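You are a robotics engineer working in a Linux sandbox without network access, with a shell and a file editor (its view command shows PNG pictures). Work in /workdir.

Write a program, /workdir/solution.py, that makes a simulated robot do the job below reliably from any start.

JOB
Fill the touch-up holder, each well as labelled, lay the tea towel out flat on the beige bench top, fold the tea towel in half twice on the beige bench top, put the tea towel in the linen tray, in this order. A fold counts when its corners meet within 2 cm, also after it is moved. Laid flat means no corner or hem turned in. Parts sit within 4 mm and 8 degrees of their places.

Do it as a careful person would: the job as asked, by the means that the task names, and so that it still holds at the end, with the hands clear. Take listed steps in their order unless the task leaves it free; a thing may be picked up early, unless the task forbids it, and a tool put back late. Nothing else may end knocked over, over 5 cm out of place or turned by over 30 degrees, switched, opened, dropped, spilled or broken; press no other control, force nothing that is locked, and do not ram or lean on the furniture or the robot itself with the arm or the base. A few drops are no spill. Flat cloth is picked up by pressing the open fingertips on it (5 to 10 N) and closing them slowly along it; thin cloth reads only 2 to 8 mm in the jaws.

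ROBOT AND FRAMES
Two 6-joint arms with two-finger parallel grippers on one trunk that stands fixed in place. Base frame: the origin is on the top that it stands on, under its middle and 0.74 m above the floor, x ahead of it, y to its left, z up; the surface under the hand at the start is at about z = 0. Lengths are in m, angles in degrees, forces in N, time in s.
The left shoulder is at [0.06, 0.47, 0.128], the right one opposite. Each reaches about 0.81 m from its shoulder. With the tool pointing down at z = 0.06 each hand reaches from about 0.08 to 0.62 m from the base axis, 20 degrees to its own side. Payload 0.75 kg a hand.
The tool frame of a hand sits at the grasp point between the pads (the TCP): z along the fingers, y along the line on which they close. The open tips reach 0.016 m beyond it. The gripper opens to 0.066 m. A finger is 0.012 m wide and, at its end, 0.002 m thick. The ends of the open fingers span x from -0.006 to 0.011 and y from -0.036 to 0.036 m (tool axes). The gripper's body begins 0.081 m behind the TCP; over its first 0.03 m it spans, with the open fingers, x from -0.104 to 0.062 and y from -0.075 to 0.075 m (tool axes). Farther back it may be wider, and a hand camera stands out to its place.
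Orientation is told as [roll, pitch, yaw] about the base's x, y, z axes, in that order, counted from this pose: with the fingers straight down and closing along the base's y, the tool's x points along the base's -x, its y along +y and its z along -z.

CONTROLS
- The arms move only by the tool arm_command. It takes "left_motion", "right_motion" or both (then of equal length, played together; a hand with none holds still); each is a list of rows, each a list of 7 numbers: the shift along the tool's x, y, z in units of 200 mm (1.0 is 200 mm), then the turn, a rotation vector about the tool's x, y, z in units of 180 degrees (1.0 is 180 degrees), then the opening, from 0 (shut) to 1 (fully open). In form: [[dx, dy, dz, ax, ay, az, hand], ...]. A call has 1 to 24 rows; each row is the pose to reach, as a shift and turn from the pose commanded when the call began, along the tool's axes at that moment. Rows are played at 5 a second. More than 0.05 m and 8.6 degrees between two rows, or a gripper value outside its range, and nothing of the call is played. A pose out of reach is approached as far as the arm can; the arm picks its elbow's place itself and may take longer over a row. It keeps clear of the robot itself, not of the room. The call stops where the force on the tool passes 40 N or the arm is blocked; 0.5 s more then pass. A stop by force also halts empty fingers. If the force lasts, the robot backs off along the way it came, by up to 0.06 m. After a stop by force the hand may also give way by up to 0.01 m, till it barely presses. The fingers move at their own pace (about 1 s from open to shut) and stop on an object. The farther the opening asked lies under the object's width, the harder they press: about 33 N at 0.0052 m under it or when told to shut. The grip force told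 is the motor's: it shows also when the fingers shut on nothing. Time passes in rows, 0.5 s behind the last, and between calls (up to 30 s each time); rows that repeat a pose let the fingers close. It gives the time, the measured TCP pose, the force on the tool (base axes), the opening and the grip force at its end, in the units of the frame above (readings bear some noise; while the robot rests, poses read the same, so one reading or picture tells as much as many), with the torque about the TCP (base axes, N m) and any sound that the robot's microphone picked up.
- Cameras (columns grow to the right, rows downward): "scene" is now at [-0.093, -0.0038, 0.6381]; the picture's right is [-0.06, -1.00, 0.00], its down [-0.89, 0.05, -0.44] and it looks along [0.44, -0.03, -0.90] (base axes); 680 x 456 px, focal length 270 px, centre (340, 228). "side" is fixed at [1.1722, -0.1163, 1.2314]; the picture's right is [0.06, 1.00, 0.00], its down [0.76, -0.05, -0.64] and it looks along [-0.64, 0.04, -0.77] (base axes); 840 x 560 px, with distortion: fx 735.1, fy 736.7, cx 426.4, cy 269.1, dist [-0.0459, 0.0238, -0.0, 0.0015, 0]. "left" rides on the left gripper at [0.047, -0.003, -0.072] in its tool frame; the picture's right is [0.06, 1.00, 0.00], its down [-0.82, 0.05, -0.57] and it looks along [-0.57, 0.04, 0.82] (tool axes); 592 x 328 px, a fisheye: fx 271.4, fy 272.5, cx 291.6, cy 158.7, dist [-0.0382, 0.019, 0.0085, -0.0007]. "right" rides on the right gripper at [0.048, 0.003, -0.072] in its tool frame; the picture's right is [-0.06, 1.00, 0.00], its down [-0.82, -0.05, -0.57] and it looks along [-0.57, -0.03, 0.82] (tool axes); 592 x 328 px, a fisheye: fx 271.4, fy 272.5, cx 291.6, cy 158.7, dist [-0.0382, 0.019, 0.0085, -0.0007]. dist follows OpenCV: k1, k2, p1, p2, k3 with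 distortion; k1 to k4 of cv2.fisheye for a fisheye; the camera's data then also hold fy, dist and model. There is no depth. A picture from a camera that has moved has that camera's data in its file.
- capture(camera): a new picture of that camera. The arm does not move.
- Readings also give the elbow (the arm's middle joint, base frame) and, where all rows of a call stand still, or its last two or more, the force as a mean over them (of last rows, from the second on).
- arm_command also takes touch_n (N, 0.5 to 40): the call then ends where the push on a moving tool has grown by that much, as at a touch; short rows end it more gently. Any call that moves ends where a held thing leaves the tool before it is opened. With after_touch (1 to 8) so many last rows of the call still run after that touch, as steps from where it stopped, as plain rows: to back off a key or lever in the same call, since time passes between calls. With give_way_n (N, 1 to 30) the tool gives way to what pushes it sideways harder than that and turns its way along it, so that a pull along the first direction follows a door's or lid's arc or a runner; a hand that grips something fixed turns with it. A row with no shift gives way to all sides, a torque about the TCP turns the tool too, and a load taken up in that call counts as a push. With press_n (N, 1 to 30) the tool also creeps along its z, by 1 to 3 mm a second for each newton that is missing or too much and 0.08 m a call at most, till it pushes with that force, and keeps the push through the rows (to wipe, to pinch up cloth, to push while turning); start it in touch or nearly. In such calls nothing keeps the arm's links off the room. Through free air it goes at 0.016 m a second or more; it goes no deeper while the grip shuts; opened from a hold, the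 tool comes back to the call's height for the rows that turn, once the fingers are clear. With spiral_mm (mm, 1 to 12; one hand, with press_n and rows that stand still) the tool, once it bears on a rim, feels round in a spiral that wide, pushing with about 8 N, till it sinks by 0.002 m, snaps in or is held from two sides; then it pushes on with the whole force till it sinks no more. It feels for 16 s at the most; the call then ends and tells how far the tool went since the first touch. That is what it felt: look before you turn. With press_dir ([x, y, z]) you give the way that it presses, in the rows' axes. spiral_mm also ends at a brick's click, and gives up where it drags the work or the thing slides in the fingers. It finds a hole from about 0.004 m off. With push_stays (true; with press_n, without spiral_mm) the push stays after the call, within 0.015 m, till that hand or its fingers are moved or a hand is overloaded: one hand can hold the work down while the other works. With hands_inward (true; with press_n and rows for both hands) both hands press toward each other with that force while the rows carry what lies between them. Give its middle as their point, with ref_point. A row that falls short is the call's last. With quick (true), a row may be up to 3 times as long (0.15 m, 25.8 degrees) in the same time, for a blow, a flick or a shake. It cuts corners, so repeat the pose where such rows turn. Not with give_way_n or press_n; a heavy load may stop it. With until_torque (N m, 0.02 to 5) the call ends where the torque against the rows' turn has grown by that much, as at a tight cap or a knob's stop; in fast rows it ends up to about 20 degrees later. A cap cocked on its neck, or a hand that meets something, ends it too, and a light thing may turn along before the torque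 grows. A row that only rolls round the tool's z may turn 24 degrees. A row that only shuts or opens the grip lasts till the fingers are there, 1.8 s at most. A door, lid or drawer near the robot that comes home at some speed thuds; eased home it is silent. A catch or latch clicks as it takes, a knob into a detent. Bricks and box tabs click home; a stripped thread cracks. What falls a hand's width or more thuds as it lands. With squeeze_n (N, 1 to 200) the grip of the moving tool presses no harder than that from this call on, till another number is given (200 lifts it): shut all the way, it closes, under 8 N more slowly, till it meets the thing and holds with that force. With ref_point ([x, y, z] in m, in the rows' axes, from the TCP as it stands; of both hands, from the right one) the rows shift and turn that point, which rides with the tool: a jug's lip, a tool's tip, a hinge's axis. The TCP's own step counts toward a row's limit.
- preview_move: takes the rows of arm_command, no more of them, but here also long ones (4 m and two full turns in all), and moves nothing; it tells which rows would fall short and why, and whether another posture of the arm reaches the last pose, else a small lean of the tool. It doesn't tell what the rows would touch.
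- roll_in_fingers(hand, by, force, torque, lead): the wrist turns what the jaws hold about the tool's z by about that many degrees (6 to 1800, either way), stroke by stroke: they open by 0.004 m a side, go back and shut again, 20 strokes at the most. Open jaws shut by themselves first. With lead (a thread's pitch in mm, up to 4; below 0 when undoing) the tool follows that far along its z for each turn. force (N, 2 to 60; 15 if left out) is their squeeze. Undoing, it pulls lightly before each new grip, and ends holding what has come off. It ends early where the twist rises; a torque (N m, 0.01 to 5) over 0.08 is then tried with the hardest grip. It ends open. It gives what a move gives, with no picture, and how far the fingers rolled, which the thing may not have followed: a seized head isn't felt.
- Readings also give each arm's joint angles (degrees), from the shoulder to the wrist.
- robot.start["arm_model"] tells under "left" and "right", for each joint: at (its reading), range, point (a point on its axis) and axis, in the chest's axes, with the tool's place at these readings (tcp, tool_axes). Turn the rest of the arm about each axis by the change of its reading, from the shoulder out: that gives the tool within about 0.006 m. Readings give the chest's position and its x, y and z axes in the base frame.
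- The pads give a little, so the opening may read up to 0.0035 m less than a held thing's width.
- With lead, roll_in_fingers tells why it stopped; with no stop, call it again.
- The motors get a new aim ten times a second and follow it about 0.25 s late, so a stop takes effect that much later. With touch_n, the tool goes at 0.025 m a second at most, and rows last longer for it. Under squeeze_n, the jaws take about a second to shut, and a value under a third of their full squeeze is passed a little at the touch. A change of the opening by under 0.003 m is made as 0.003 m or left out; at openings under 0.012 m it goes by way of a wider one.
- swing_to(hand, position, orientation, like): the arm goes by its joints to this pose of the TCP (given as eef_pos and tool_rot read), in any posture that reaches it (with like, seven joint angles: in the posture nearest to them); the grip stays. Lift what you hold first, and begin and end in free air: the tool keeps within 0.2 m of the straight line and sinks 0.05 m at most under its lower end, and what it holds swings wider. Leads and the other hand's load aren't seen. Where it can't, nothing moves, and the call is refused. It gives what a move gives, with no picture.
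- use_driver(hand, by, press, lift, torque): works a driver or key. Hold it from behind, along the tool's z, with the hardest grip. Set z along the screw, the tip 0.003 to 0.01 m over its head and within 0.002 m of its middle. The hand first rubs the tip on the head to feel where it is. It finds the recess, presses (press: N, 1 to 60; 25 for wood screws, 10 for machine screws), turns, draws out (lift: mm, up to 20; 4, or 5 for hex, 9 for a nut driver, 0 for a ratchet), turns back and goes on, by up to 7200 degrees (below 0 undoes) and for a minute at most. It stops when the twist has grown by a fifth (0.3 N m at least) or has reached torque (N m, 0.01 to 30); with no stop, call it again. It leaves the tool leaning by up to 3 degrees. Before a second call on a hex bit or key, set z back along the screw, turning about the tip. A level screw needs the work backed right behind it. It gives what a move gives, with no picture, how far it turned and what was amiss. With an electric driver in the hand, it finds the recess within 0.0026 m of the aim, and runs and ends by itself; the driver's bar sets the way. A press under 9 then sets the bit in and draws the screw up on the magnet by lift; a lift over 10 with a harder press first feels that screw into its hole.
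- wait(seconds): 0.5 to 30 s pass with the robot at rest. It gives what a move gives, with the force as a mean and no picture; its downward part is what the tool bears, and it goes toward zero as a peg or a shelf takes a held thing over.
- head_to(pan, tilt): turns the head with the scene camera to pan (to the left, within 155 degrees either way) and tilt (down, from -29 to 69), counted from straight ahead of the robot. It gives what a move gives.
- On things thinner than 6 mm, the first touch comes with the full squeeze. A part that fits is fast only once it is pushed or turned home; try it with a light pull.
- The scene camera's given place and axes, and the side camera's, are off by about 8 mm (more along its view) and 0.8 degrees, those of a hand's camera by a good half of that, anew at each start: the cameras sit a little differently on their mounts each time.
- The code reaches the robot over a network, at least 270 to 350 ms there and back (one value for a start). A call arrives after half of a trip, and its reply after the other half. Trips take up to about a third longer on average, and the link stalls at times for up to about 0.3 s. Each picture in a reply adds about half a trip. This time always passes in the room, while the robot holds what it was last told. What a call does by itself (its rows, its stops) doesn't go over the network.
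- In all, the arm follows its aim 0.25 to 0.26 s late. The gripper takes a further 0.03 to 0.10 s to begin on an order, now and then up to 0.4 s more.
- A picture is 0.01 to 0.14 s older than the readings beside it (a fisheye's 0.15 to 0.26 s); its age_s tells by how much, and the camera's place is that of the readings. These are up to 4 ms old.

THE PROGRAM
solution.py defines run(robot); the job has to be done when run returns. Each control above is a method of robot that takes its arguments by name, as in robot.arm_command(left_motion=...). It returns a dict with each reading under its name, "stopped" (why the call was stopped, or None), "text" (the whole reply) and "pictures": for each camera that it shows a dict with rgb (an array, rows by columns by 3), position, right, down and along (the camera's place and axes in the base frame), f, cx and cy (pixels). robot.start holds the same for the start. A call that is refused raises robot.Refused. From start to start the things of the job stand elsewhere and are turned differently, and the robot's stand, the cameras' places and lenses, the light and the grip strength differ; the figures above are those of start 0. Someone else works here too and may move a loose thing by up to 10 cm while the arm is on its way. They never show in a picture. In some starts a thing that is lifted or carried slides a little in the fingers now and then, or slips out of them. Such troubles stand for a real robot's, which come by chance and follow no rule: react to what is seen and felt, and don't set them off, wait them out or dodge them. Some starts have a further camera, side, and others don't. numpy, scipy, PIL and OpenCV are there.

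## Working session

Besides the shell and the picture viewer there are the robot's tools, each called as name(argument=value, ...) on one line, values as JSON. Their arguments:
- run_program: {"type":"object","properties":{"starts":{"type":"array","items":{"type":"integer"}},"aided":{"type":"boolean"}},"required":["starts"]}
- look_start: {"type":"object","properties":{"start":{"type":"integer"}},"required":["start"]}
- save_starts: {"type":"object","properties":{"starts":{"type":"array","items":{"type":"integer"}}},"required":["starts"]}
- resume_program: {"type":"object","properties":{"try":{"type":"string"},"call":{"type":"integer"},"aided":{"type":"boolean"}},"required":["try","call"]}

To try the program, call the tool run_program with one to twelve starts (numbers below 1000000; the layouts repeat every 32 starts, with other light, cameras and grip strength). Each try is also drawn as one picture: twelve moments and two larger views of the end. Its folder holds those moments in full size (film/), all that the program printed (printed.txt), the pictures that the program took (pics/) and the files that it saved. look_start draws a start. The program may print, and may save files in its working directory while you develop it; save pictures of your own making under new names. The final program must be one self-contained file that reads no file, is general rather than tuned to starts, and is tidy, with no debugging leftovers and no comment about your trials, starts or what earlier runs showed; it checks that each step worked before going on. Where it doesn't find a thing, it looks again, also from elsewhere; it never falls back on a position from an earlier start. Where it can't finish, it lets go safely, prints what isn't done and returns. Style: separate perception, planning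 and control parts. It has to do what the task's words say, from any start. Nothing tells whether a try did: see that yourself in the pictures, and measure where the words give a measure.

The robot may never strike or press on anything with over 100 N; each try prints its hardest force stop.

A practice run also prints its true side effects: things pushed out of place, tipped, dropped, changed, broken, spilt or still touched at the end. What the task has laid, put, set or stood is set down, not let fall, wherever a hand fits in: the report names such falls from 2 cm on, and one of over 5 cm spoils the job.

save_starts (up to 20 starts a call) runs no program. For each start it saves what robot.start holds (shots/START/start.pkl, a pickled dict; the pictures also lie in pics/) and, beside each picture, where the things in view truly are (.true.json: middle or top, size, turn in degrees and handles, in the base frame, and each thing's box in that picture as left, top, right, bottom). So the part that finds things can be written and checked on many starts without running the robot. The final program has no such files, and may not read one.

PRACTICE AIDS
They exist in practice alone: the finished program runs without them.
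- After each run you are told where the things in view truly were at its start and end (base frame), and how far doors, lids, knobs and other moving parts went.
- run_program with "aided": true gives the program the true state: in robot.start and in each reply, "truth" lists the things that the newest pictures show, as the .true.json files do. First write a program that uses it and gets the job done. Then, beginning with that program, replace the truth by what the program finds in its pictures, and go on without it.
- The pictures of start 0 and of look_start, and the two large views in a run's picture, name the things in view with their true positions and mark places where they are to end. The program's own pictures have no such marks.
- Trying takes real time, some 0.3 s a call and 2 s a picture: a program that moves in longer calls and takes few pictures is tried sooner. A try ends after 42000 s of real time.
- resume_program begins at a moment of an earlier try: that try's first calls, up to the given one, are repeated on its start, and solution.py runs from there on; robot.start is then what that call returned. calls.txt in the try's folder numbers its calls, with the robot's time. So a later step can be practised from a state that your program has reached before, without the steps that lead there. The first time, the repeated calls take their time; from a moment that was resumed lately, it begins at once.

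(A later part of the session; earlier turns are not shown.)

```bash
cd /workdir && ls src exp dev && wc -l src/* && cat build.py && cat src/00*.py src/10*.py
```

```text
dev:
__pycache__
base.py
both.sh
cam.py
harness.py
lg.sh
mv.py
sm.py
sn.py
sol.py
t10.py
t11.py
t12.py
t13.py
t14.py
t15.py
t16.py
t17.py
t18.py
t19.py
t20.py
t21.py
t22.py
t23.py
t30.py
t31.py
t32.py
t7.py
t8.py
t9.py
t_init.py
t_tips.py
t_tray.py
util.py

exp:
common.py
e1.py
e10.py
e11.py
e12.py
e13.py
e14.py
e15.py
e16.py
e17.py
e18.py
e19.py
e2.py
e20.py
e21.py
e22.py
e23.py
e24.py
e25.py
e26.py
e27.py
e28.py
e29.py
e3.py
e30.py
e31.py
e32.py
e4.py
e5.py
e6.py
e7.py
e8.py
e9.py
resume.py
tw.py
tw2.py
tw3.py
tw4.py
tw5.py
tw6.py
tw7.py
tw8.py
tw9.py

src:
00_head.py
10_geometry.py
20_see_base.py
21_see_holder.py
22_see_containers.py
23_see_towel.py
30_plan.py
31_plan_towel.py
40_control.py
41_control_cloth.py
50_setup.py
51_fill.py
    33 src/00_head.py
   253 src/10_geometry.py
   228 src/20_see_base.py
   153 src/21_see_holder.py
   233 src/22_see_containers.py
   176 src/23_see_towel.py
   197 src/30_plan.py
   279 src/31_plan_towel.py
   194 src/40_control.py
   196 src/41_control_cloth.py
    90 src/50_setup.py
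   319 src/51_fill.py
  2351 total
import sys,glob,re
mode=sys.argv[1] if len(sys.argv)>1 else 'dev'
txt=''.join(open(f).read() for f in sorted(glob.glob('/workdir/src/*.py')))
if mode=='release':
    txt=''.join(l for l in txt.splitlines(True) if not l.rstrip().endswith('# dev'))
    open('/workdir/solution.py','w').write(txt)
else:
    open('/workdir/dev/sol.py','w').write(txt)
    if mode!='lib':
        if len(sys.argv)>2: txt+='\n\n'+open(sys.argv[2]).read()
        open('/workdir/solution.py','w').write(txt)
compile(txt,'solution.py','exec')
print('built',mode,len(txt.splitlines()),'lines')
"""Fill the touch-up holder, lay the tea towel flat, fold it twice and put it in the linen tray.

The file has five parts: geometry, perception, planning, control and the job itself.
Lengths are in metres and angles in radians unless a name or a call says degrees.
"""
import contextlib
import copy
import functools
import itertools
from collections import defaultdict, namedtuple

import cv2
import numpy as np
from scipy import ndimage
from scipy.optimize import least_squares
from scipy.spatial import cKDTree
from scipy.spatial.transform import Rotation
import os, pickle, sys, time  # dev
np.set_printoptions(suppress=True, precision=4, linewidth=200)  # dev
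DEV = dict(n=0, t=0.0, f=None, calls=0, robot=None)  # dev
def log(*a):  # dev
    if DEV['f'] is None: DEV['f'] = open('log.txt', 'a') if DEV['robot'] else sys.stdout  # dev
    print('[%d %.0f]' % (DEV['calls'], DEV['t']), *a, file=DEV['f'], flush=True)  # dev
def dump(name, obj):  # dev
    if DEV['robot']: pickle.dump(obj, open('d%04d_%s.pkl' % (DEV['calls'], name), 'wb'))  # dev
def show(name, rgb):  # dev
    if DEV['robot']: cv2.imwrite('v%04d_%s.jpg' % (DEV['calls'], name), np.ascontiguousarray(rgb[..., ::-1]))  # dev
def show_edges(name, view):  # dev
    im = np.where(view.blocked[..., None] > 0, view.rgb // 2 + np.uint8([40, 0, 0]), view.rgb).astype(np.uint8)  # dev
    im = cv2.resize(im, None, fx=2, fy=2, interpolation=cv2.INTER_CUBIC)  # dev
    for (u, v), ok in zip(*DEV['edges']): cv2.circle(im, (int((u * 2 + .5) * 8), int((v * 2 + .5) * 8)), 8, (0, 255, 0) if ok else (255, 0, 0), -1, shift=3)  # dev
    show(name, im); return im  # dev
def view_state(v): return {k: (tuple(x) if isinstance(x, Pose) else x) for k, x in vars(v).items() if k != 'colour'}  # dev


# ======================================================================================
# Geometry: poses, the arms' kinematics and the cameras
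# ======================================================================================

UP = np.array([0.0, 0.0, 1.0])
FINGERS_DOWN = np.diag([-1.0, 1.0, -1.0])
FULL_GAP = 0.066
TIP_LENGTH = 0.016
FINGERTIP = np.array([0.004, 0.0, TIP_LENGTH])

Pose = namedtuple("Pose", "p R")


def unit(v):
    v = np.asarray(v, float)
    return v / np.maximum(np.linalg.norm(v, axis=-1, keepdims=True), 1e-12)


def length(v):
    return np.linalg.norm(v, axis=-1)


def at(xy, z):
    """Points at height z over the given places."""
    xy = np.asarray(xy, float)[..., :2]
    return np.concatenate([xy, np.broadcast_to(z, xy.shape[:-1])[..., None]], axis=-1)


def heading(v):
    return np.arctan2(v[1], v[0])


def direction(angle):
    return np.stack([np.cos(angle), np.sin(angle)], axis=-1)


def left_of(v):
    return np.stack([-v[..., 1], v[..., 0]], axis=-1)


def wrap(angle, period=2 * np.pi):
    return (angle + period / 2) % period - period / 2


def turn(vector):
    return Rotation.from_rotvec(vector).as_matrix()


def turn_between(a, b):
    """The rotation vector, in base axes, that takes orientation a to orientation b."""
    return Rotation.from_matrix(b @ a.T).as_rotvec()


def about_y(a):
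    c, s = np.cos(a), np.sin(a)
    return np.array([[c, 0, s], [0, 1, 0], [-s, 0, c]])


def about_z(a):
    c, s = np.cos(a), np.sin(a)
    return np.array([[c, -s, 0], [s, c, 0], [0, 0, 1]])


def pointing_down(yaw, lean=0.0, lean_heading=None):
    """A tool orientation: fingers down, then leant so that they point toward lean_heading."""
    toward = yaw if lean_heading is None else lean_heading
    axis = np.array([np.sin(toward), -np.cos(toward), 0.0])
    return turn(axis * lean) @ about_z(yaw) @ FINGERS_DOWN


def blend(a, b, t):
    return Pose(a.p + t * (b.p - a.p), turn(t * turn_between(a.R, b.R)) @ a.R)


def compose(a, b):
    return Pose(a.p + a.R @ b.p, a.R @ b.R)


def relative(a, b):
    """Pose b as seen from pose a."""
    return Pose(a.R.T @ (b.p - a.p), a.R.T @ b.R)


def nudged(pose, shift_and_turn):
    return Pose(pose.p + shift_and_turn[:3], turn(shift_and_turn[3:]) @ pose.R)


def pivoted(pose, pivot, shift_and_turn):
    """A pose turned about a pivot, and shifted."""
    R = turn(shift_and_turn[3:])
    return Pose(pivot + shift_and_turn[:3] + R @ (pose.p - pivot), R @ pose.R)


def flat_pose(xy, yaw=0.0, z=0.0):
    return Pose(at(xy, z), about_z(yaw))


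def placed(pose, points):
    return pose.p + np.asarray(points) @ pose.R.T


def tip_of(pose):
    """The point between the fingertips."""
    return placed(pose, FINGERTIP)


def tool_at(tip, R):
    return Pose(np.asarray(tip, float) - R @ FINGERTIP, R)


def moved(pose, offset):
    return Pose(pose.p + offset, pose.R)


def yaw_of(R):
    """The yaw that an orientation has once its fingers are brought straight down."""
    axis = np.cross(R[:, 2], -UP)
    return heading(-(turn(unit(axis) * np.arctan2(length(axis), -R[2, 2])) @ R)[:, 0])


class Kinematics:
    """One arm's joints, and the fixed errors between its readings and its true pose."""

    UPPER_ARM = np.array([0.06, 0.0, 0.30])
    FOREARM = 0.30
    HAND = 0.20
    LIMITS = np.radians([[-175, 175], [-104, 70], [2, 178], [-175, 175], [-105, 126], [-175, 175]])

    def __init__(self, side):
        self.mirror = 1.0 if side == "right" else -1.0
        self.shoulder = np.array([0.06, -0.47 * self.mirror, 0.128])
        self.joint_errors = np.zeros(6)

    def from_readings(self, degrees):
        m = self.mirror
        return np.radians(np.delete(degrees, 2)) * [m, 1, 1, m, 1, m]

    def links(self, q):
        """The elbow, the wrist and the tool pose."""
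        waist = about_z(q[0])
        elbow = self.shoulder + waist @ about_y(q[1]) @ self.UPPER_ARM
        forearm = waist @ about_y(q[1] + q[2])
        wrist = elbow + self.FOREARM * forearm[:, 2]
        R = forearm @ about_z(q[3]) @ about_y(q[4]) @ about_z(q[5])
        return elbow, wrist, Pose(wrist + self.HAND * R[:, 2], R)

    def forward(self, q):
        return self.links(q)[2]

    def inverse(self, pose):
        """The elbow-up joints for a pose; a pose beyond reach gives the stretched arm."""
        d = pose.p - self.HAND * pose.R[:, 2] - self.shoulder
        upper, fore, span = length(self.UPPER_ARM), self.FOREARM, length(d)
        crank = np.arctan2(self.UPPER_ARM[0], self.UPPER_ARM[2])
        inner = np.arccos(np.clip((upper ** 2 + span ** 2 - fore ** 2) / (2 * upper * span), -1, 1))
        bend = np.arccos(np.clip((span ** 2 - upper ** 2 - fore ** 2) / (2 * upper * fore), -1, 1))
        q = np.zeros(6)
        q[:3] = heading(d), np.arctan2(length(d[:2]), d[2]) - inner - crank, bend + crank
        w = (about_z(q[0]) @ about_y(q[1] + q[2])).T @ pose.R
        q[3:] = np.arctan2(w[1, 2], w[0, 2]), np.arccos(np.clip(w[2, 2], -1, 1)), np.arctan2(w[2, 1], -w[2, 0])
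        return q

    def margin(self, pose):
        """How far the pose keeps the joints from their limits and from stretched postures."""
        q = self.inverse(pose)
        low, high = self.LIMITS.T
        stretched = q[2] - np.radians(26)
        straight_wrist = q[4] - np.radians(15)
        rolled = np.radians(100) - abs(q[3])
        return min((q - low).min(), (high - q).min(), stretched, straight_wrist, rolled)

    def shifted(self, pose, q, errors):
        a, b = self.forward(q), self.forward(q + errors)
        return Pose(pose.p + b.p - a.p, b.R @ a.R.T @ pose.R)

    def true_pose(self, read, q):
        return self.shifted(read, q, self.joint_errors)

    def read_pose(self, true):
        """The reading that the arm shows when the tool truly is at this pose."""
        return self.shifted(true, self.inverse(true), -self.joint_errors)

    def azimuth(self, point):
        return heading(np.asarray(point)[:2] - self.shoulder[:2])


class View:
    """A picture with the lens and the pose of the camera that took it."""

    def __init__(self, picture):
        self.rgb = np.asarray(picture["rgb"])
        u, _, v = np.linalg.svd(np.array([picture["right"], picture["down"], picture["along"]], float).T)
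        self.given = self.pose = Pose(np.array(picture["position"], float), u @ v)
        self.focal = np.array([picture["f"], picture.get("fy", picture["f"])], float)
        self.centre = np.array([picture["cx"], picture["cy"]], float)
        self.fisheye = np.array(picture["dist"], float) if picture.get("model") == "fisheye" else None
        self.blocked = np.zeros(self.rgb.shape[:2], np.uint8)
        if self.fisheye is not None:
            rows, cols = np.indices(self.blocked.shape)
            self.blocked[np.hypot(cols - self.centre[0], rows - self.centre[1]) > 0.48 * self.rgb.shape[1]] = 1

    def _bend(self, angle):
        return 1 + np.polyval(np.append(self.fisheye[::-1], 0.0), angle ** 2)

    def pixels(self, local):
        if self.fisheye is None:
            return local[..., :2] / np.maximum(local[..., 2:], 1e-3) * self.focal + self.centre
        radius = np.maximum(length(local[..., :2]), 1e-9)
        angle = np.minimum(np.arctan2(radius, local[..., 2]), 1.5)
        return local[..., :2] * (angle * self._bend(angle) / radius)[..., None] * self.focal + self.centre

    def project(self, points):
        return self.pixels((np.asarray(points, float) - self.pose.p) @ self.pose.R)

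    def local_rays(self, uv):
        m = (np.asarray(uv, float) - self.centre) / self.focal
        if self.fisheye is None:
            return unit(at(m, 1.0))
        angle = bent = np.maximum(length(m), 1e-9)
        for _ in range(8):
            angle = bent / self._bend(angle)
        return at(m * (np.sin(angle) / bent)[..., None], np.cos(angle))

    def rays(self, uv):
        return self.local_rays(uv) @ self.pose.R.T

    def on_level(self, uv, z):
        """Where the rays through these pixels meet the level plane at height z."""
        rays = self.rays(uv)
        return self.pose.p + rays * ((z - self.pose.p[2]) / np.minimum(rays[..., 2], -1e-3))[..., None]

    def sample(self, image, uv, outside=0.0):
        """Values of an image of this view's size at pixel positions of any shape."""
        uv = np.asarray(uv, np.float32)
        flat = uv.reshape(-1, 2)
        grid = np.resize(flat, (len(flat) // 1024 + 1, 1024, 2))
        values = cv2.remap(image, grid, None, cv2.INTER_LINEAR, borderValue=(outside,) * 4)
        return values.reshape((-1,) + image.shape[2:])[:len(flat)].reshape(uv.shape[:-1] + image.shape[2:])

    def sees(self, uv):
        return self.sample(self.blocked.astype(np.float32), uv, outside=1.0) < 0.01

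    def outline_of(self, points):
        """A mask of the convex body that these points span."""
        mask = np.zeros_like(self.blocked)
        points = np.asarray(points, float).reshape(-1, 3)
        points = points[(points - self.pose.p) @ self.pose.R[:, 2] > 0.005]
        if len(points) > 2:
            hull = cv2.convexHull(np.round(np.clip(self.project(points), -2000, 2000) * 8).astype(np.int32))
            cv2.fillConvexPoly(mask, hull, 1, shift=3)
        return mask
```

```bash
cd /workdir && cat src/20*.py src/23*.py
```

```text
# ======================================================================================
# Perception: colours, edges and the robot's own body
# ======================================================================================

BENCH_COLOUR = np.array([170.0, 150.0, 112.0], np.float32)
POST_RADIUS = 0.035
FOOT_RADIUS = 0.11


def ring(radius, z, count=16):
    return at(radius * direction(np.arange(count) * 2 * np.pi / count), z)


def box(x, y, z):
    return np.array(list(itertools.product(x, y, z)), float)


def finger_parts(gap):
    """Convex parts of the two fingers, as points in the tool frame."""
    sections = [(0.016, -0.003, 0.010, 0.003), (-0.025, -0.016, 0.017, 0.021),
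                (-0.045, -0.021, 0.024, 0.040), (-0.081, -0.026, 0.028, 0.044)]
    parts = []
    for side in (-1, 1):
        cuts = [box((x0, x1), (side * gap / 2, side * (gap / 2 + thick)), (z,)) for z, x0, x1, thick in sections]
        parts += [np.vstack(pair) for pair in zip(cuts, cuts[1:])]
    return parts


def hand_parts():
    """Convex parts of the hand behind the fingers: its body, its camera and the wrist."""
    return [box((-0.104, 0.062), (-0.03, 0.03), (-0.081, -0.135)),
            box((-0.035, 0.035), (-0.078, 0.078), (-0.081, -0.135)),
            box((0.030, 0.070), (-0.022, 0.022), (-0.062, -0.10)),
            box((-0.04, 0.04), (-0.04, 0.04), (-0.135, -0.23))]


def arm_parts(kinematics, joints, gap):
    """Convex parts of an arm from its shoulder outward, in the base frame."""
    elbow, wrist, tool = kinematics.links(joints)
    ball = np.vstack([ring(1.0, 0.0, 8), ring(0.7, 0.7, 8), ring(0.7, -0.7, 8), [UP, -UP]])
    links = [np.vstack([kinematics.shoulder + 0.05 * ball, elbow + 0.055 * ball]),
             np.vstack([elbow + 0.05 * ball, wrist + 0.045 * ball])]
    return links + [placed(tool, part) for part in hand_parts() + finger_parts(gap)]


def foot_parts(kinematics):
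    foot = at(kinematics.shoulder, 0.0)
    return [foot + ring(FOOT_RADIUS, 0.01), foot + np.vstack([ring(0.075, 0.0), ring(0.07, 0.16)])]


def block(view, parts, margin=2):
    """Marks these convex bodies, grown by a margin in pixels, as hiding what lies behind."""
    mask = np.zeros_like(view.blocked)
    for part in parts:
        mask |= view.outline_of(part)
    view.blocked |= cv2.dilate(mask, np.ones((2 * margin + 1,) * 2, np.uint8))


def bench_colour_in(view):
    """The bench top's colour in this picture, or None where too little of it shows."""
    rows, cols = np.mgrid[:view.rgb.shape[0]:4, :view.rgb.shape[1]:4]
    spot = view.on_level(np.stack([cols, rows], -1), 0.0)
    colour = view.rgb[rows, cols].astype(np.float32)
    r, g, b = np.moveaxis(colour, -1, 0)
    on_bench = (spot[..., 0] > -0.03) & (spot[..., 0] < 0.55) & (np.abs(spot[..., 1] + 0.05) < 0.55)
    beige = (g > 0.8 * r) & (g < 1.02 * r) & (b > 0.5 * r) & (b < 0.9 * g) & (r > 70)
    good = on_bench & beige & (view.blocked[rows, cols] == 0)
    if good.sum() < 150:
        return None
    lit = colour[good][r[good] >= np.percentile(r[good], 30)]
    return np.median(lit, axis=0)


def balance(view, bench):
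    """Gives the view its colours as they would be if the bench had its standard colour."""
    view.colour = cv2.GaussianBlur(view.rgb.astype(np.float32), (0, 0), 0.6) * (BENCH_COLOUR / bench)


def chromaticity(colour):
    colour = np.asarray(colour, np.float32) + 4.0
    return colour / colour.sum(axis=-1, keepdims=True)


def likeness(colours, colour, hue_tolerance, darkest=0.55, brightest=1.35):
    """From 0 to 1, how well pixels fit a colour under more or less light."""
    hue = length(chromaticity(colours) - chromaticity(colour)) / hue_tolerance
    light = np.log((colours.sum(axis=-1) + 1) / np.sum(colour))
    off = (light - np.clip(light, np.log(darkest), np.log(brightest))) / 0.12
    return np.exp(-0.5 * (hue ** 2 + off ** 2) ** 2).astype(np.float32)


class Chart:
    """A grid on a level plane, onto which pictures are drawn as seen from straight above."""

    def __init__(self, low, high, cell):
        self.low, self.cell = np.asarray(low, float)[:2], cell
        self.shape = tuple(np.round((np.asarray(high)[:2] - self.low) / cell).astype(int) + 1)
        self.places = self.low + cell * np.stack(np.indices(self.shape), axis=-1)

    @classmethod
    def around(cls, centre, reach, cell):
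        reach = cell * np.ceil(reach / cell)
        return cls(np.asarray(centre)[:2] - reach, np.asarray(centre)[:2] + reach, cell)

    def draw(self, view, image, z):
        """The image on this grid at height z, and where the view sees the grid."""
        uv = view.project(at(self.places, z))
        return view.sample(image, uv), view.sees(uv)

    def read(self, grid, xy, order=1):
        index = np.moveaxis((np.asarray(xy)[..., :2] - self.low) / self.cell, -1, 0)
        flat = ndimage.map_coordinates(grid.astype(np.float32), index.reshape(2, -1), order=order)
        return flat.reshape(index.shape[1:])


def blue_tint(colours):
    """How blue pixels are, and how far that blue tends from cyan (0) to violet (1)."""
    r, g, b = np.moveaxis(chromaticity(colours), -1, 0)
    return b - r, (b - g) / np.maximum(b - r, 0.02)


def largest_patch(mask):
    labels, count = ndimage.label(mask)
    if count == 0:
        return np.zeros(mask.shape, bool)
    return labels == np.bincount(labels[labels > 0]).argmax()


def find_bench(view):
    """The bench top's far edge (x) and its left edge (y), from the head camera."""
    def edge(low, high, axis):
        chart = Chart(low, high, 0.004)
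        steps = []
        for slant in np.radians(np.arange(-3, 3.1, 0.5)):
            middle = chart.places.mean(axis=(0, 1))
            uv = view.project(at(middle + (chart.places - middle) @ about_z(slant)[:2, :2], 0.0))
            colours, seen = np.moveaxis(view.sample(view.colour, uv), axis, 0), np.moveaxis(view.sees(uv), axis, 0)
            beige = likeness(colours[:-4], BENCH_COLOUR, 0.03, 0.55, 1.6) * seen[:-4] * seen[4:]
            step = np.minimum(length(colours[4:] - colours[:-4]), 18.0)
            steps.append((step * beige).mean(axis=1))
        steps = ndimage.uniform_filter1d(np.max(steps, axis=0), 3)
        peaks = (steps == ndimage.maximum_filter1d(steps, 9)) & (steps > 0.75 * steps.max())
        return low[axis] + chart.cell * (peaks.argmax() + 2)

    far = edge((0.40, -0.55), (0.80, 0.55), 0)
    return np.array([far, edge((far - 0.35, 0.48), (far - 0.02, 0.85), 1)])


def find_edges(view, image, uv, normals, reach):
    """Along each normal, the place within reach (pixels) where the image rises most, and that rise."""
    steps = np.linspace(-1, 1, 33) * (np.broadcast_to(reach, len(uv))[:, None] + 1.5)
    lines = uv[:, None] + steps[..., None] * normals[:, None]
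    across = left_of(normals)[:, None]

    def strip(shift):
        return sum(view.sample(image, lines + shift * normals[:, None] + k * across) for k in (-1, 0, 1)) / 3

    rise = strip(1.0) - strip(-1.0)
    if rise.ndim == 3:
        rise = length(rise)
    best = rise[:, 1:-1].argmax(axis=1) + 1
    rows = np.arange(len(uv))
    before, peak, after = rise[rows, best - 1], rise[rows, best], rise[rows, best + 1]
    fraction = np.clip(0.5 * (before - after) / np.minimum(before - 2 * peak + after, -1e-6), -1, 1)
    found = lines[rows, best] + (fraction * (steps[:, 1] - steps[:, 0]))[:, None] * normals
    usable = view.sees(found - 2 * normals) & view.sees(found + 2 * normals) & (peak >= np.maximum(before, after))
    return found, np.where(usable, peak, 0.0)


def fit_edges(view, image, model, spread, reaches, least_rise):
    """Fits a model's edges to a picture.

    model(x) gives pixel positions and the unit normals along which the image rises; spread is how far
    each parameter is expected to be from zero. Returns x and, for each edge point, whether it fits.
    """
    spread = np.asarray(spread, float)
    x = np.zeros(len(spread))
    for reach in reaches:
        uv, normals = model(x)
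        found, rise = find_edges(view, image, uv, normals, reach)
        weight = np.clip(rise / least_rise - 1, 0, 1)
        slopes = np.stack([((model(x + 0.01 * step)[0] - uv) * normals).sum(1) / 0.01
                           for step in np.diag(spread)], axis=1)
        miss = ((found - uv) * normals).sum(1)
        move, scale = np.zeros(len(x)), max(0.5, 0.3 * reach)
        for _ in range(8):
            w = 0.3 * weight / (scale ** 2 + (miss - slopes @ move) ** 2)
            move = np.linalg.solve(slopes.T @ (slopes * w[:, None]) + np.eye(len(x)),
                                   slopes.T @ (w * miss) - x / spread)
        x = x + move * spread
    return x, (weight > 0) & (np.abs(miss - slopes @ move) < 1.2)


def fingertip_edges(gap):
    """Points on the fingertips' outlines in the tool frame, and for each a point just further on."""
    points, onward = [], []
    for side in (-1, 1):
        def corner(x, thick, z):
            return np.array([x, side * (gap / 2 + thick), z])
        for a, b, count in ((corner(0.009, 0, 0.016), corner(-0.001, 0, 0.016), 6),
                            (corner(0.015, 0.0147, -0.015), corner(0.009, 0.0009, 0.016), 14),
                            (corner(-0.001, 0, 0.016), corner(-0.0147, 0.0034, -0.025), 14)):
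            line = a + np.linspace(0.15, 0.85, count)[:, None] * (b - a)
            points.append(line)
            onward.append(line - side * 0.001 * unit(b - a))
    return np.vstack(points), np.vstack(onward)


def find_camera_mount(view, given_mount, gap):
    """A hand camera's true pose in the tool frame, from where the open fingertips show; None if they do not."""
    points, onward = fingertip_edges(gap)
    shade = np.log(cv2.GaussianBlur(view.rgb.astype(np.float32).mean(axis=2), (0, 0), 0.8) + 10)

    def edges(error):
        mount = nudged(given_mount, error)
        uv, ahead = (view.pixels((p - mount.p) @ mount.R) for p in (points, onward))
        return uv, -left_of(unit(ahead - uv))

    shifts = box(*[np.arange(-0.014, 0.0141, 0.001)] * 3)
    uv = view.pixels((points - given_mount.p - shifts[:, None]) @ given_mount.R)
    normals = edges(np.zeros(6))[1]
    rise = view.sample(shade, uv + 3 * normals) - view.sample(shade, uv - 3 * normals)
    rough = np.append(shifts[np.clip(rise, -0.5, 0.5).mean(axis=1).argmax()], np.zeros(3))
    light = np.exp(shade)
    fine, fits = fit_edges(view, light, lambda x: edges(rough + x), [0.004] * 3 + [0.003] * 3, (4, 3, 2), 6.0)
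    return nudged(given_mount, rough + fine) if fits.mean() > 0.6 else None


# ======================================================================================
# Perception: the towel and the tray
# ======================================================================================

TOWEL_SIZE = np.array([0.435, 0.295])
PLAID_PITCH = 0.040
TRAY_HALF = np.array([0.1485, 0.1185])
TRAY_HEIGHT = 0.030
TRAY_FLOOR = 0.004

Tip = namedtuple("Tip", "p inward angle")


class Slab(namedtuple("Slab", "centre along size shortfall")):
    """The rectangle round a piece of cloth; shortfall is the farthest that the cloth stays inside its border."""

    def place(self, along, across):
        """The point at these shares, from -1 to 1, of the half length and the half width."""
        return self.centre + (along * self.size[0] * self.along + across * self.size[1] * left_of(self.along)) / 2

    def corners(self):
        return np.array([self.place(*shares) for shares in ((1, 1), (-1, 1), (-1, -1), (1, -1))])

    def facing(self, way):
        """The same slab with its long axis pointing to the side of a direction."""
        return self._replace(along=self.along * np.copysign(1.0, self.along @ way))

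    def pose(self):
        return flat_pose(self.centre, heading(self.along))


class Cloth:
    """The towel as seen from straight above; each place is taken from the nearest camera that sees it."""

    def __init__(self, views, chart, z=0.003):
        self.chart = chart
        self.colours = np.zeros(chart.shape + (3,), np.float32)
        nearest = np.full(chart.shape, np.inf)
        for view in views:
            colours, seen = chart.draw(view, view.colour, z)
            distance = np.where(seen, length(chart.places - view.pose.p[:2]), np.inf)
            self.colours[distance < nearest] = colours[distance < nearest]
            nearest = np.minimum(nearest, distance)
        self.seen = np.isfinite(nearest)
        blue, _ = blue_tint(self.colours)
        near_blue = ndimage.distance_transform_edt(blue < 0.04) * chart.cell < 0.008
        labels, _ = ndimage.label(ndimage.binary_opening((blue > -0.07) & near_blue & self.seen))
        blue_areas = np.bincount(labels[blue > 0.04], minlength=labels.max() + 1) * chart.cell ** 2
        self.mask = ndimage.binary_fill_holes((labels > 0) & (blue_areas[labels] > 0.0006))
        self.points = chart.places[self.mask]
        self.area = len(self.points) * chart.cell ** 2
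        DEV['cloth'] = self  # dev

    def tip_near(self, place, outward, reach=0.05):
        """The point of cloth that sticks out most near a place, or None if there is no cloth."""
        radius = 0.035
        points = self.points[length(self.points - place) < reach + radius]
        if (length(points - place) < reach).sum() < 20:
            return None
        for _ in range(4):
            near = points[length(points - place) < reach]
            ahead = near @ outward
            tip = near[ahead > ahead.max() - 0.001].mean(axis=0)
            behind = points[length(points - tip) < radius]
            outward = unit(tip - behind.mean(axis=0))
        return Tip(tip, -outward, 2 * len(behind) * (self.chart.cell / radius) ** 2)

    def tips(self):
        """The corners of the outline."""
        cells = int(0.03 / self.chart.cell)
        disc = (length(np.stack(np.indices((2 * cells + 1,) * 2), axis=-1) - cells) <= cells).astype(np.float32)
        share = cv2.filter2D((self.mask | ~self.seen).astype(np.float32), -1, disc / disc.sum())
        share[~self.mask] = 1.0
        tips = []
        for place in self.chart.places[(share == ndimage.minimum_filter(share, 2 * cells + 1)) & (share < 0.42)]:
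            around = self.points[length(self.points - place) < 0.03].mean(axis=0)
            tip = self.tip_near(place, unit(place - around), 0.02)
            if tip and all(length(tip.p - other.p) > 0.02 for other in tips):
                tips.append(tip)
        return tips

    def distance_to(self, places):
        """How far places are from the cloth; nil where they are hidden."""
        return self.chart.read(ndimage.distance_transform_edt(self.seen & ~self.mask) * self.chart.cell, places)

    def slab(self):
        centre, size, degrees = cv2.minAreaRect(self.points.astype(np.float32))
        along = direction(np.radians(degrees + 90 * (size[1] > size[0])))
        slab = Slab(np.array(centre), along, np.sort(size)[::-1], 0.0)
        corners = slab.corners()
        border = np.linspace(corners, np.roll(corners, 1, axis=0), 40)
        return slab._replace(shortfall=self.distance_to(border).max())

    def line_at_hem(self, place, inward):
        """Where the plaid's white line that runs inward from near a place meets the hem; None if none shows."""
        offsets = np.arange(-PLAID_PITCH / 2, PLAID_PITCH / 2, 0.0005)
        depths = np.arange(0.008, 0.07, 0.002)
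        inner = ndimage.binary_erosion(self.mask, iterations=int(0.003 / self.chart.cell))
        redness = self.colours[..., 0] / np.maximum(self.colours[..., 2], 1.0)
        best = (0.12, None, None)
        for slant in np.radians(np.arange(-8, 9, 2)):
            way = direction(heading(inward) + slant)
            places = place + offsets[:, None, None] * left_of(way) + depths[:, None] * way
            valid = self.chart.read(inner, places) > 0.99
            count = valid.sum(axis=1)
            profile = (self.chart.read(redness, places) * valid).sum(axis=1) / np.maximum(count, 1)
            if (count > 8).mean() > 0.6:
                rise = ndimage.gaussian_filter1d(np.where(count > 8, profile - np.median(profile[count > 8]), 0.0), 4)
                if rise.max() > best[0]:
                    best = (rise.max(), place + offsets[rise.argmax()] * left_of(way), way)
        _, start, way = best
        if start is None:
            return None
        line = start + np.arange(-0.03, 0.03, 0.0005)[:, None] * way
        covered = self.chart.read(self.mask, line) > 0.5
        return line[covered.argmax()] if covered.any() and not covered[0] else None


def long_hems(cloth):
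    """Pairs of tips, the left one first, that look like the ends of a long hem, each with its faultiness."""
    pairs = []
    for left, right in itertools.combinations(sorted(cloth.tips(), key=lambda tip: -tip.p[1]), 2):
        span, hem = length(left.p - right.p), unit(left.p - right.p)
        aside = (cloth.points - right.p) @ left_of(hem)
        outside = (aside * np.sign(aside.mean()) < -0.025).mean()
        if 0.35 < span < TOWEL_SIZE[0] + 0.025 and hem[1] > 0.45 and outside < 0.2:
            blunt = sum(abs(tip.angle - np.pi / 2) for tip in (left, right))
            pairs.append((max(TOWEL_SIZE[0] - span, 0.0) + 0.02 * blunt + 0.2 * outside, left, right))
    return pairs


def tray_parts(tray):
    sides = np.array([-1, 1])
    return [placed(tray, box(TRAY_HALF[0] * sides, TRAY_HALF[1] * sides, (0.0, TRAY_HEIGHT)))]


def search_tray(view, bench, centre, reach, yaws, cell):
    """The tray's pose within reach of a place, by its pale inside and its bright rim, and how well they show."""
    stamp = Chart.around((0, 0), 0.21, cell)
    chart = Chart.around(centre, reach + 0.21, cell)
    colours, seen = chart.draw(view, view.colour, TRAY_HEIGHT)
    blue, _ = blue_tint(colours)
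    light = np.log(colours.sum(axis=-1) + 30)
    over_bench = view.on_level(view.project(at(chart.places, TRAY_HEIGHT)), 0.0)[..., 0] < bench[0] - 0.01
    seen = ndimage.binary_erosion(seen, iterations=3) & (blue < 0.0)
    pale = np.clip((blue + 0.105) / 0.02, -1, 1) * (seen & over_bench)
    bright = np.clip((light - ndimage.gaussian_filter(light, 0.004 / cell)) / 0.04, -1, 1) * seen
    best = (-np.inf, None)
    for yaw in yaws:
        out = (np.abs(stamp.places @ about_z(yaw)[:2, :2]) - TRAY_HALF).max(axis=-1)
        zones = [(pale, (out < -0.004) & (out > -0.04), 0.25), (pale, (out > 0.004) & (out < 0.035), -0.25),
                 (bright, np.abs(out) <= max(cell / 2, 0.001), 0.5)]
        score = sum(weight * cv2.matchTemplate(feature.astype(np.float32), (zone / zone.sum()).astype(np.float32),
                                               cv2.TM_CCORR) for feature, zone, weight in zones)
        index = np.unravel_index(score.argmax(), score.shape)
        if score[index] > best[0]:
            best = (score[index], flat_pose(chart.low + cell * np.array(index) - stamp.low, yaw))
    return best[1], best[0]


def find_tray(view, bench, centre=(0.38, -0.46), reach=0.2):
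    """The tray's pose, with its long side about along x, or None."""
    rough, _ = search_tray(view, bench, centre, reach, np.radians(np.arange(-24, 25, 4)), 0.004)
    yaws = heading(rough.R[:, 0]) + np.radians(np.arange(-3, 3.1, 1))
    tray, score = search_tray(view, bench, rough.p, 0.016, yaws, 0.002)
    log('  tray', tray.p, '%.1f %.2f' % (np.degrees(heading(tray.R[:, 0])), score))  # dev
    return tray if score > 0.25 else None
def draw_cloth(cloth, tips=(), slab=None, marks=(), size=360):  # dev
    im = np.clip(cloth.colours, 0, 255).astype(np.uint8).copy(); im[cloth.mask ^ ndimage.binary_erosion(cloth.mask)] = (255, 0, 0)  # dev
    P = lambda p: tuple(int(round(x)) for x in ((np.asarray(p)[:2] - cloth.chart.low) / cloth.chart.cell)[::-1])  # dev
    for t in tips: cv2.line(im, P(t.p), P(t.p + 0.03 * t.inward), (0, 255, 0), 1)  # dev
    if slab is not None: cv2.polylines(im, [np.array([P(c) for c in slab.corners()])], True, (255, 255, 0), 1)  # dev
    for m in marks: cv2.circle(im, P(m), 3, (255, 0, 255), 1)  # dev
    return im[::-1, ::-1]  # dev
```

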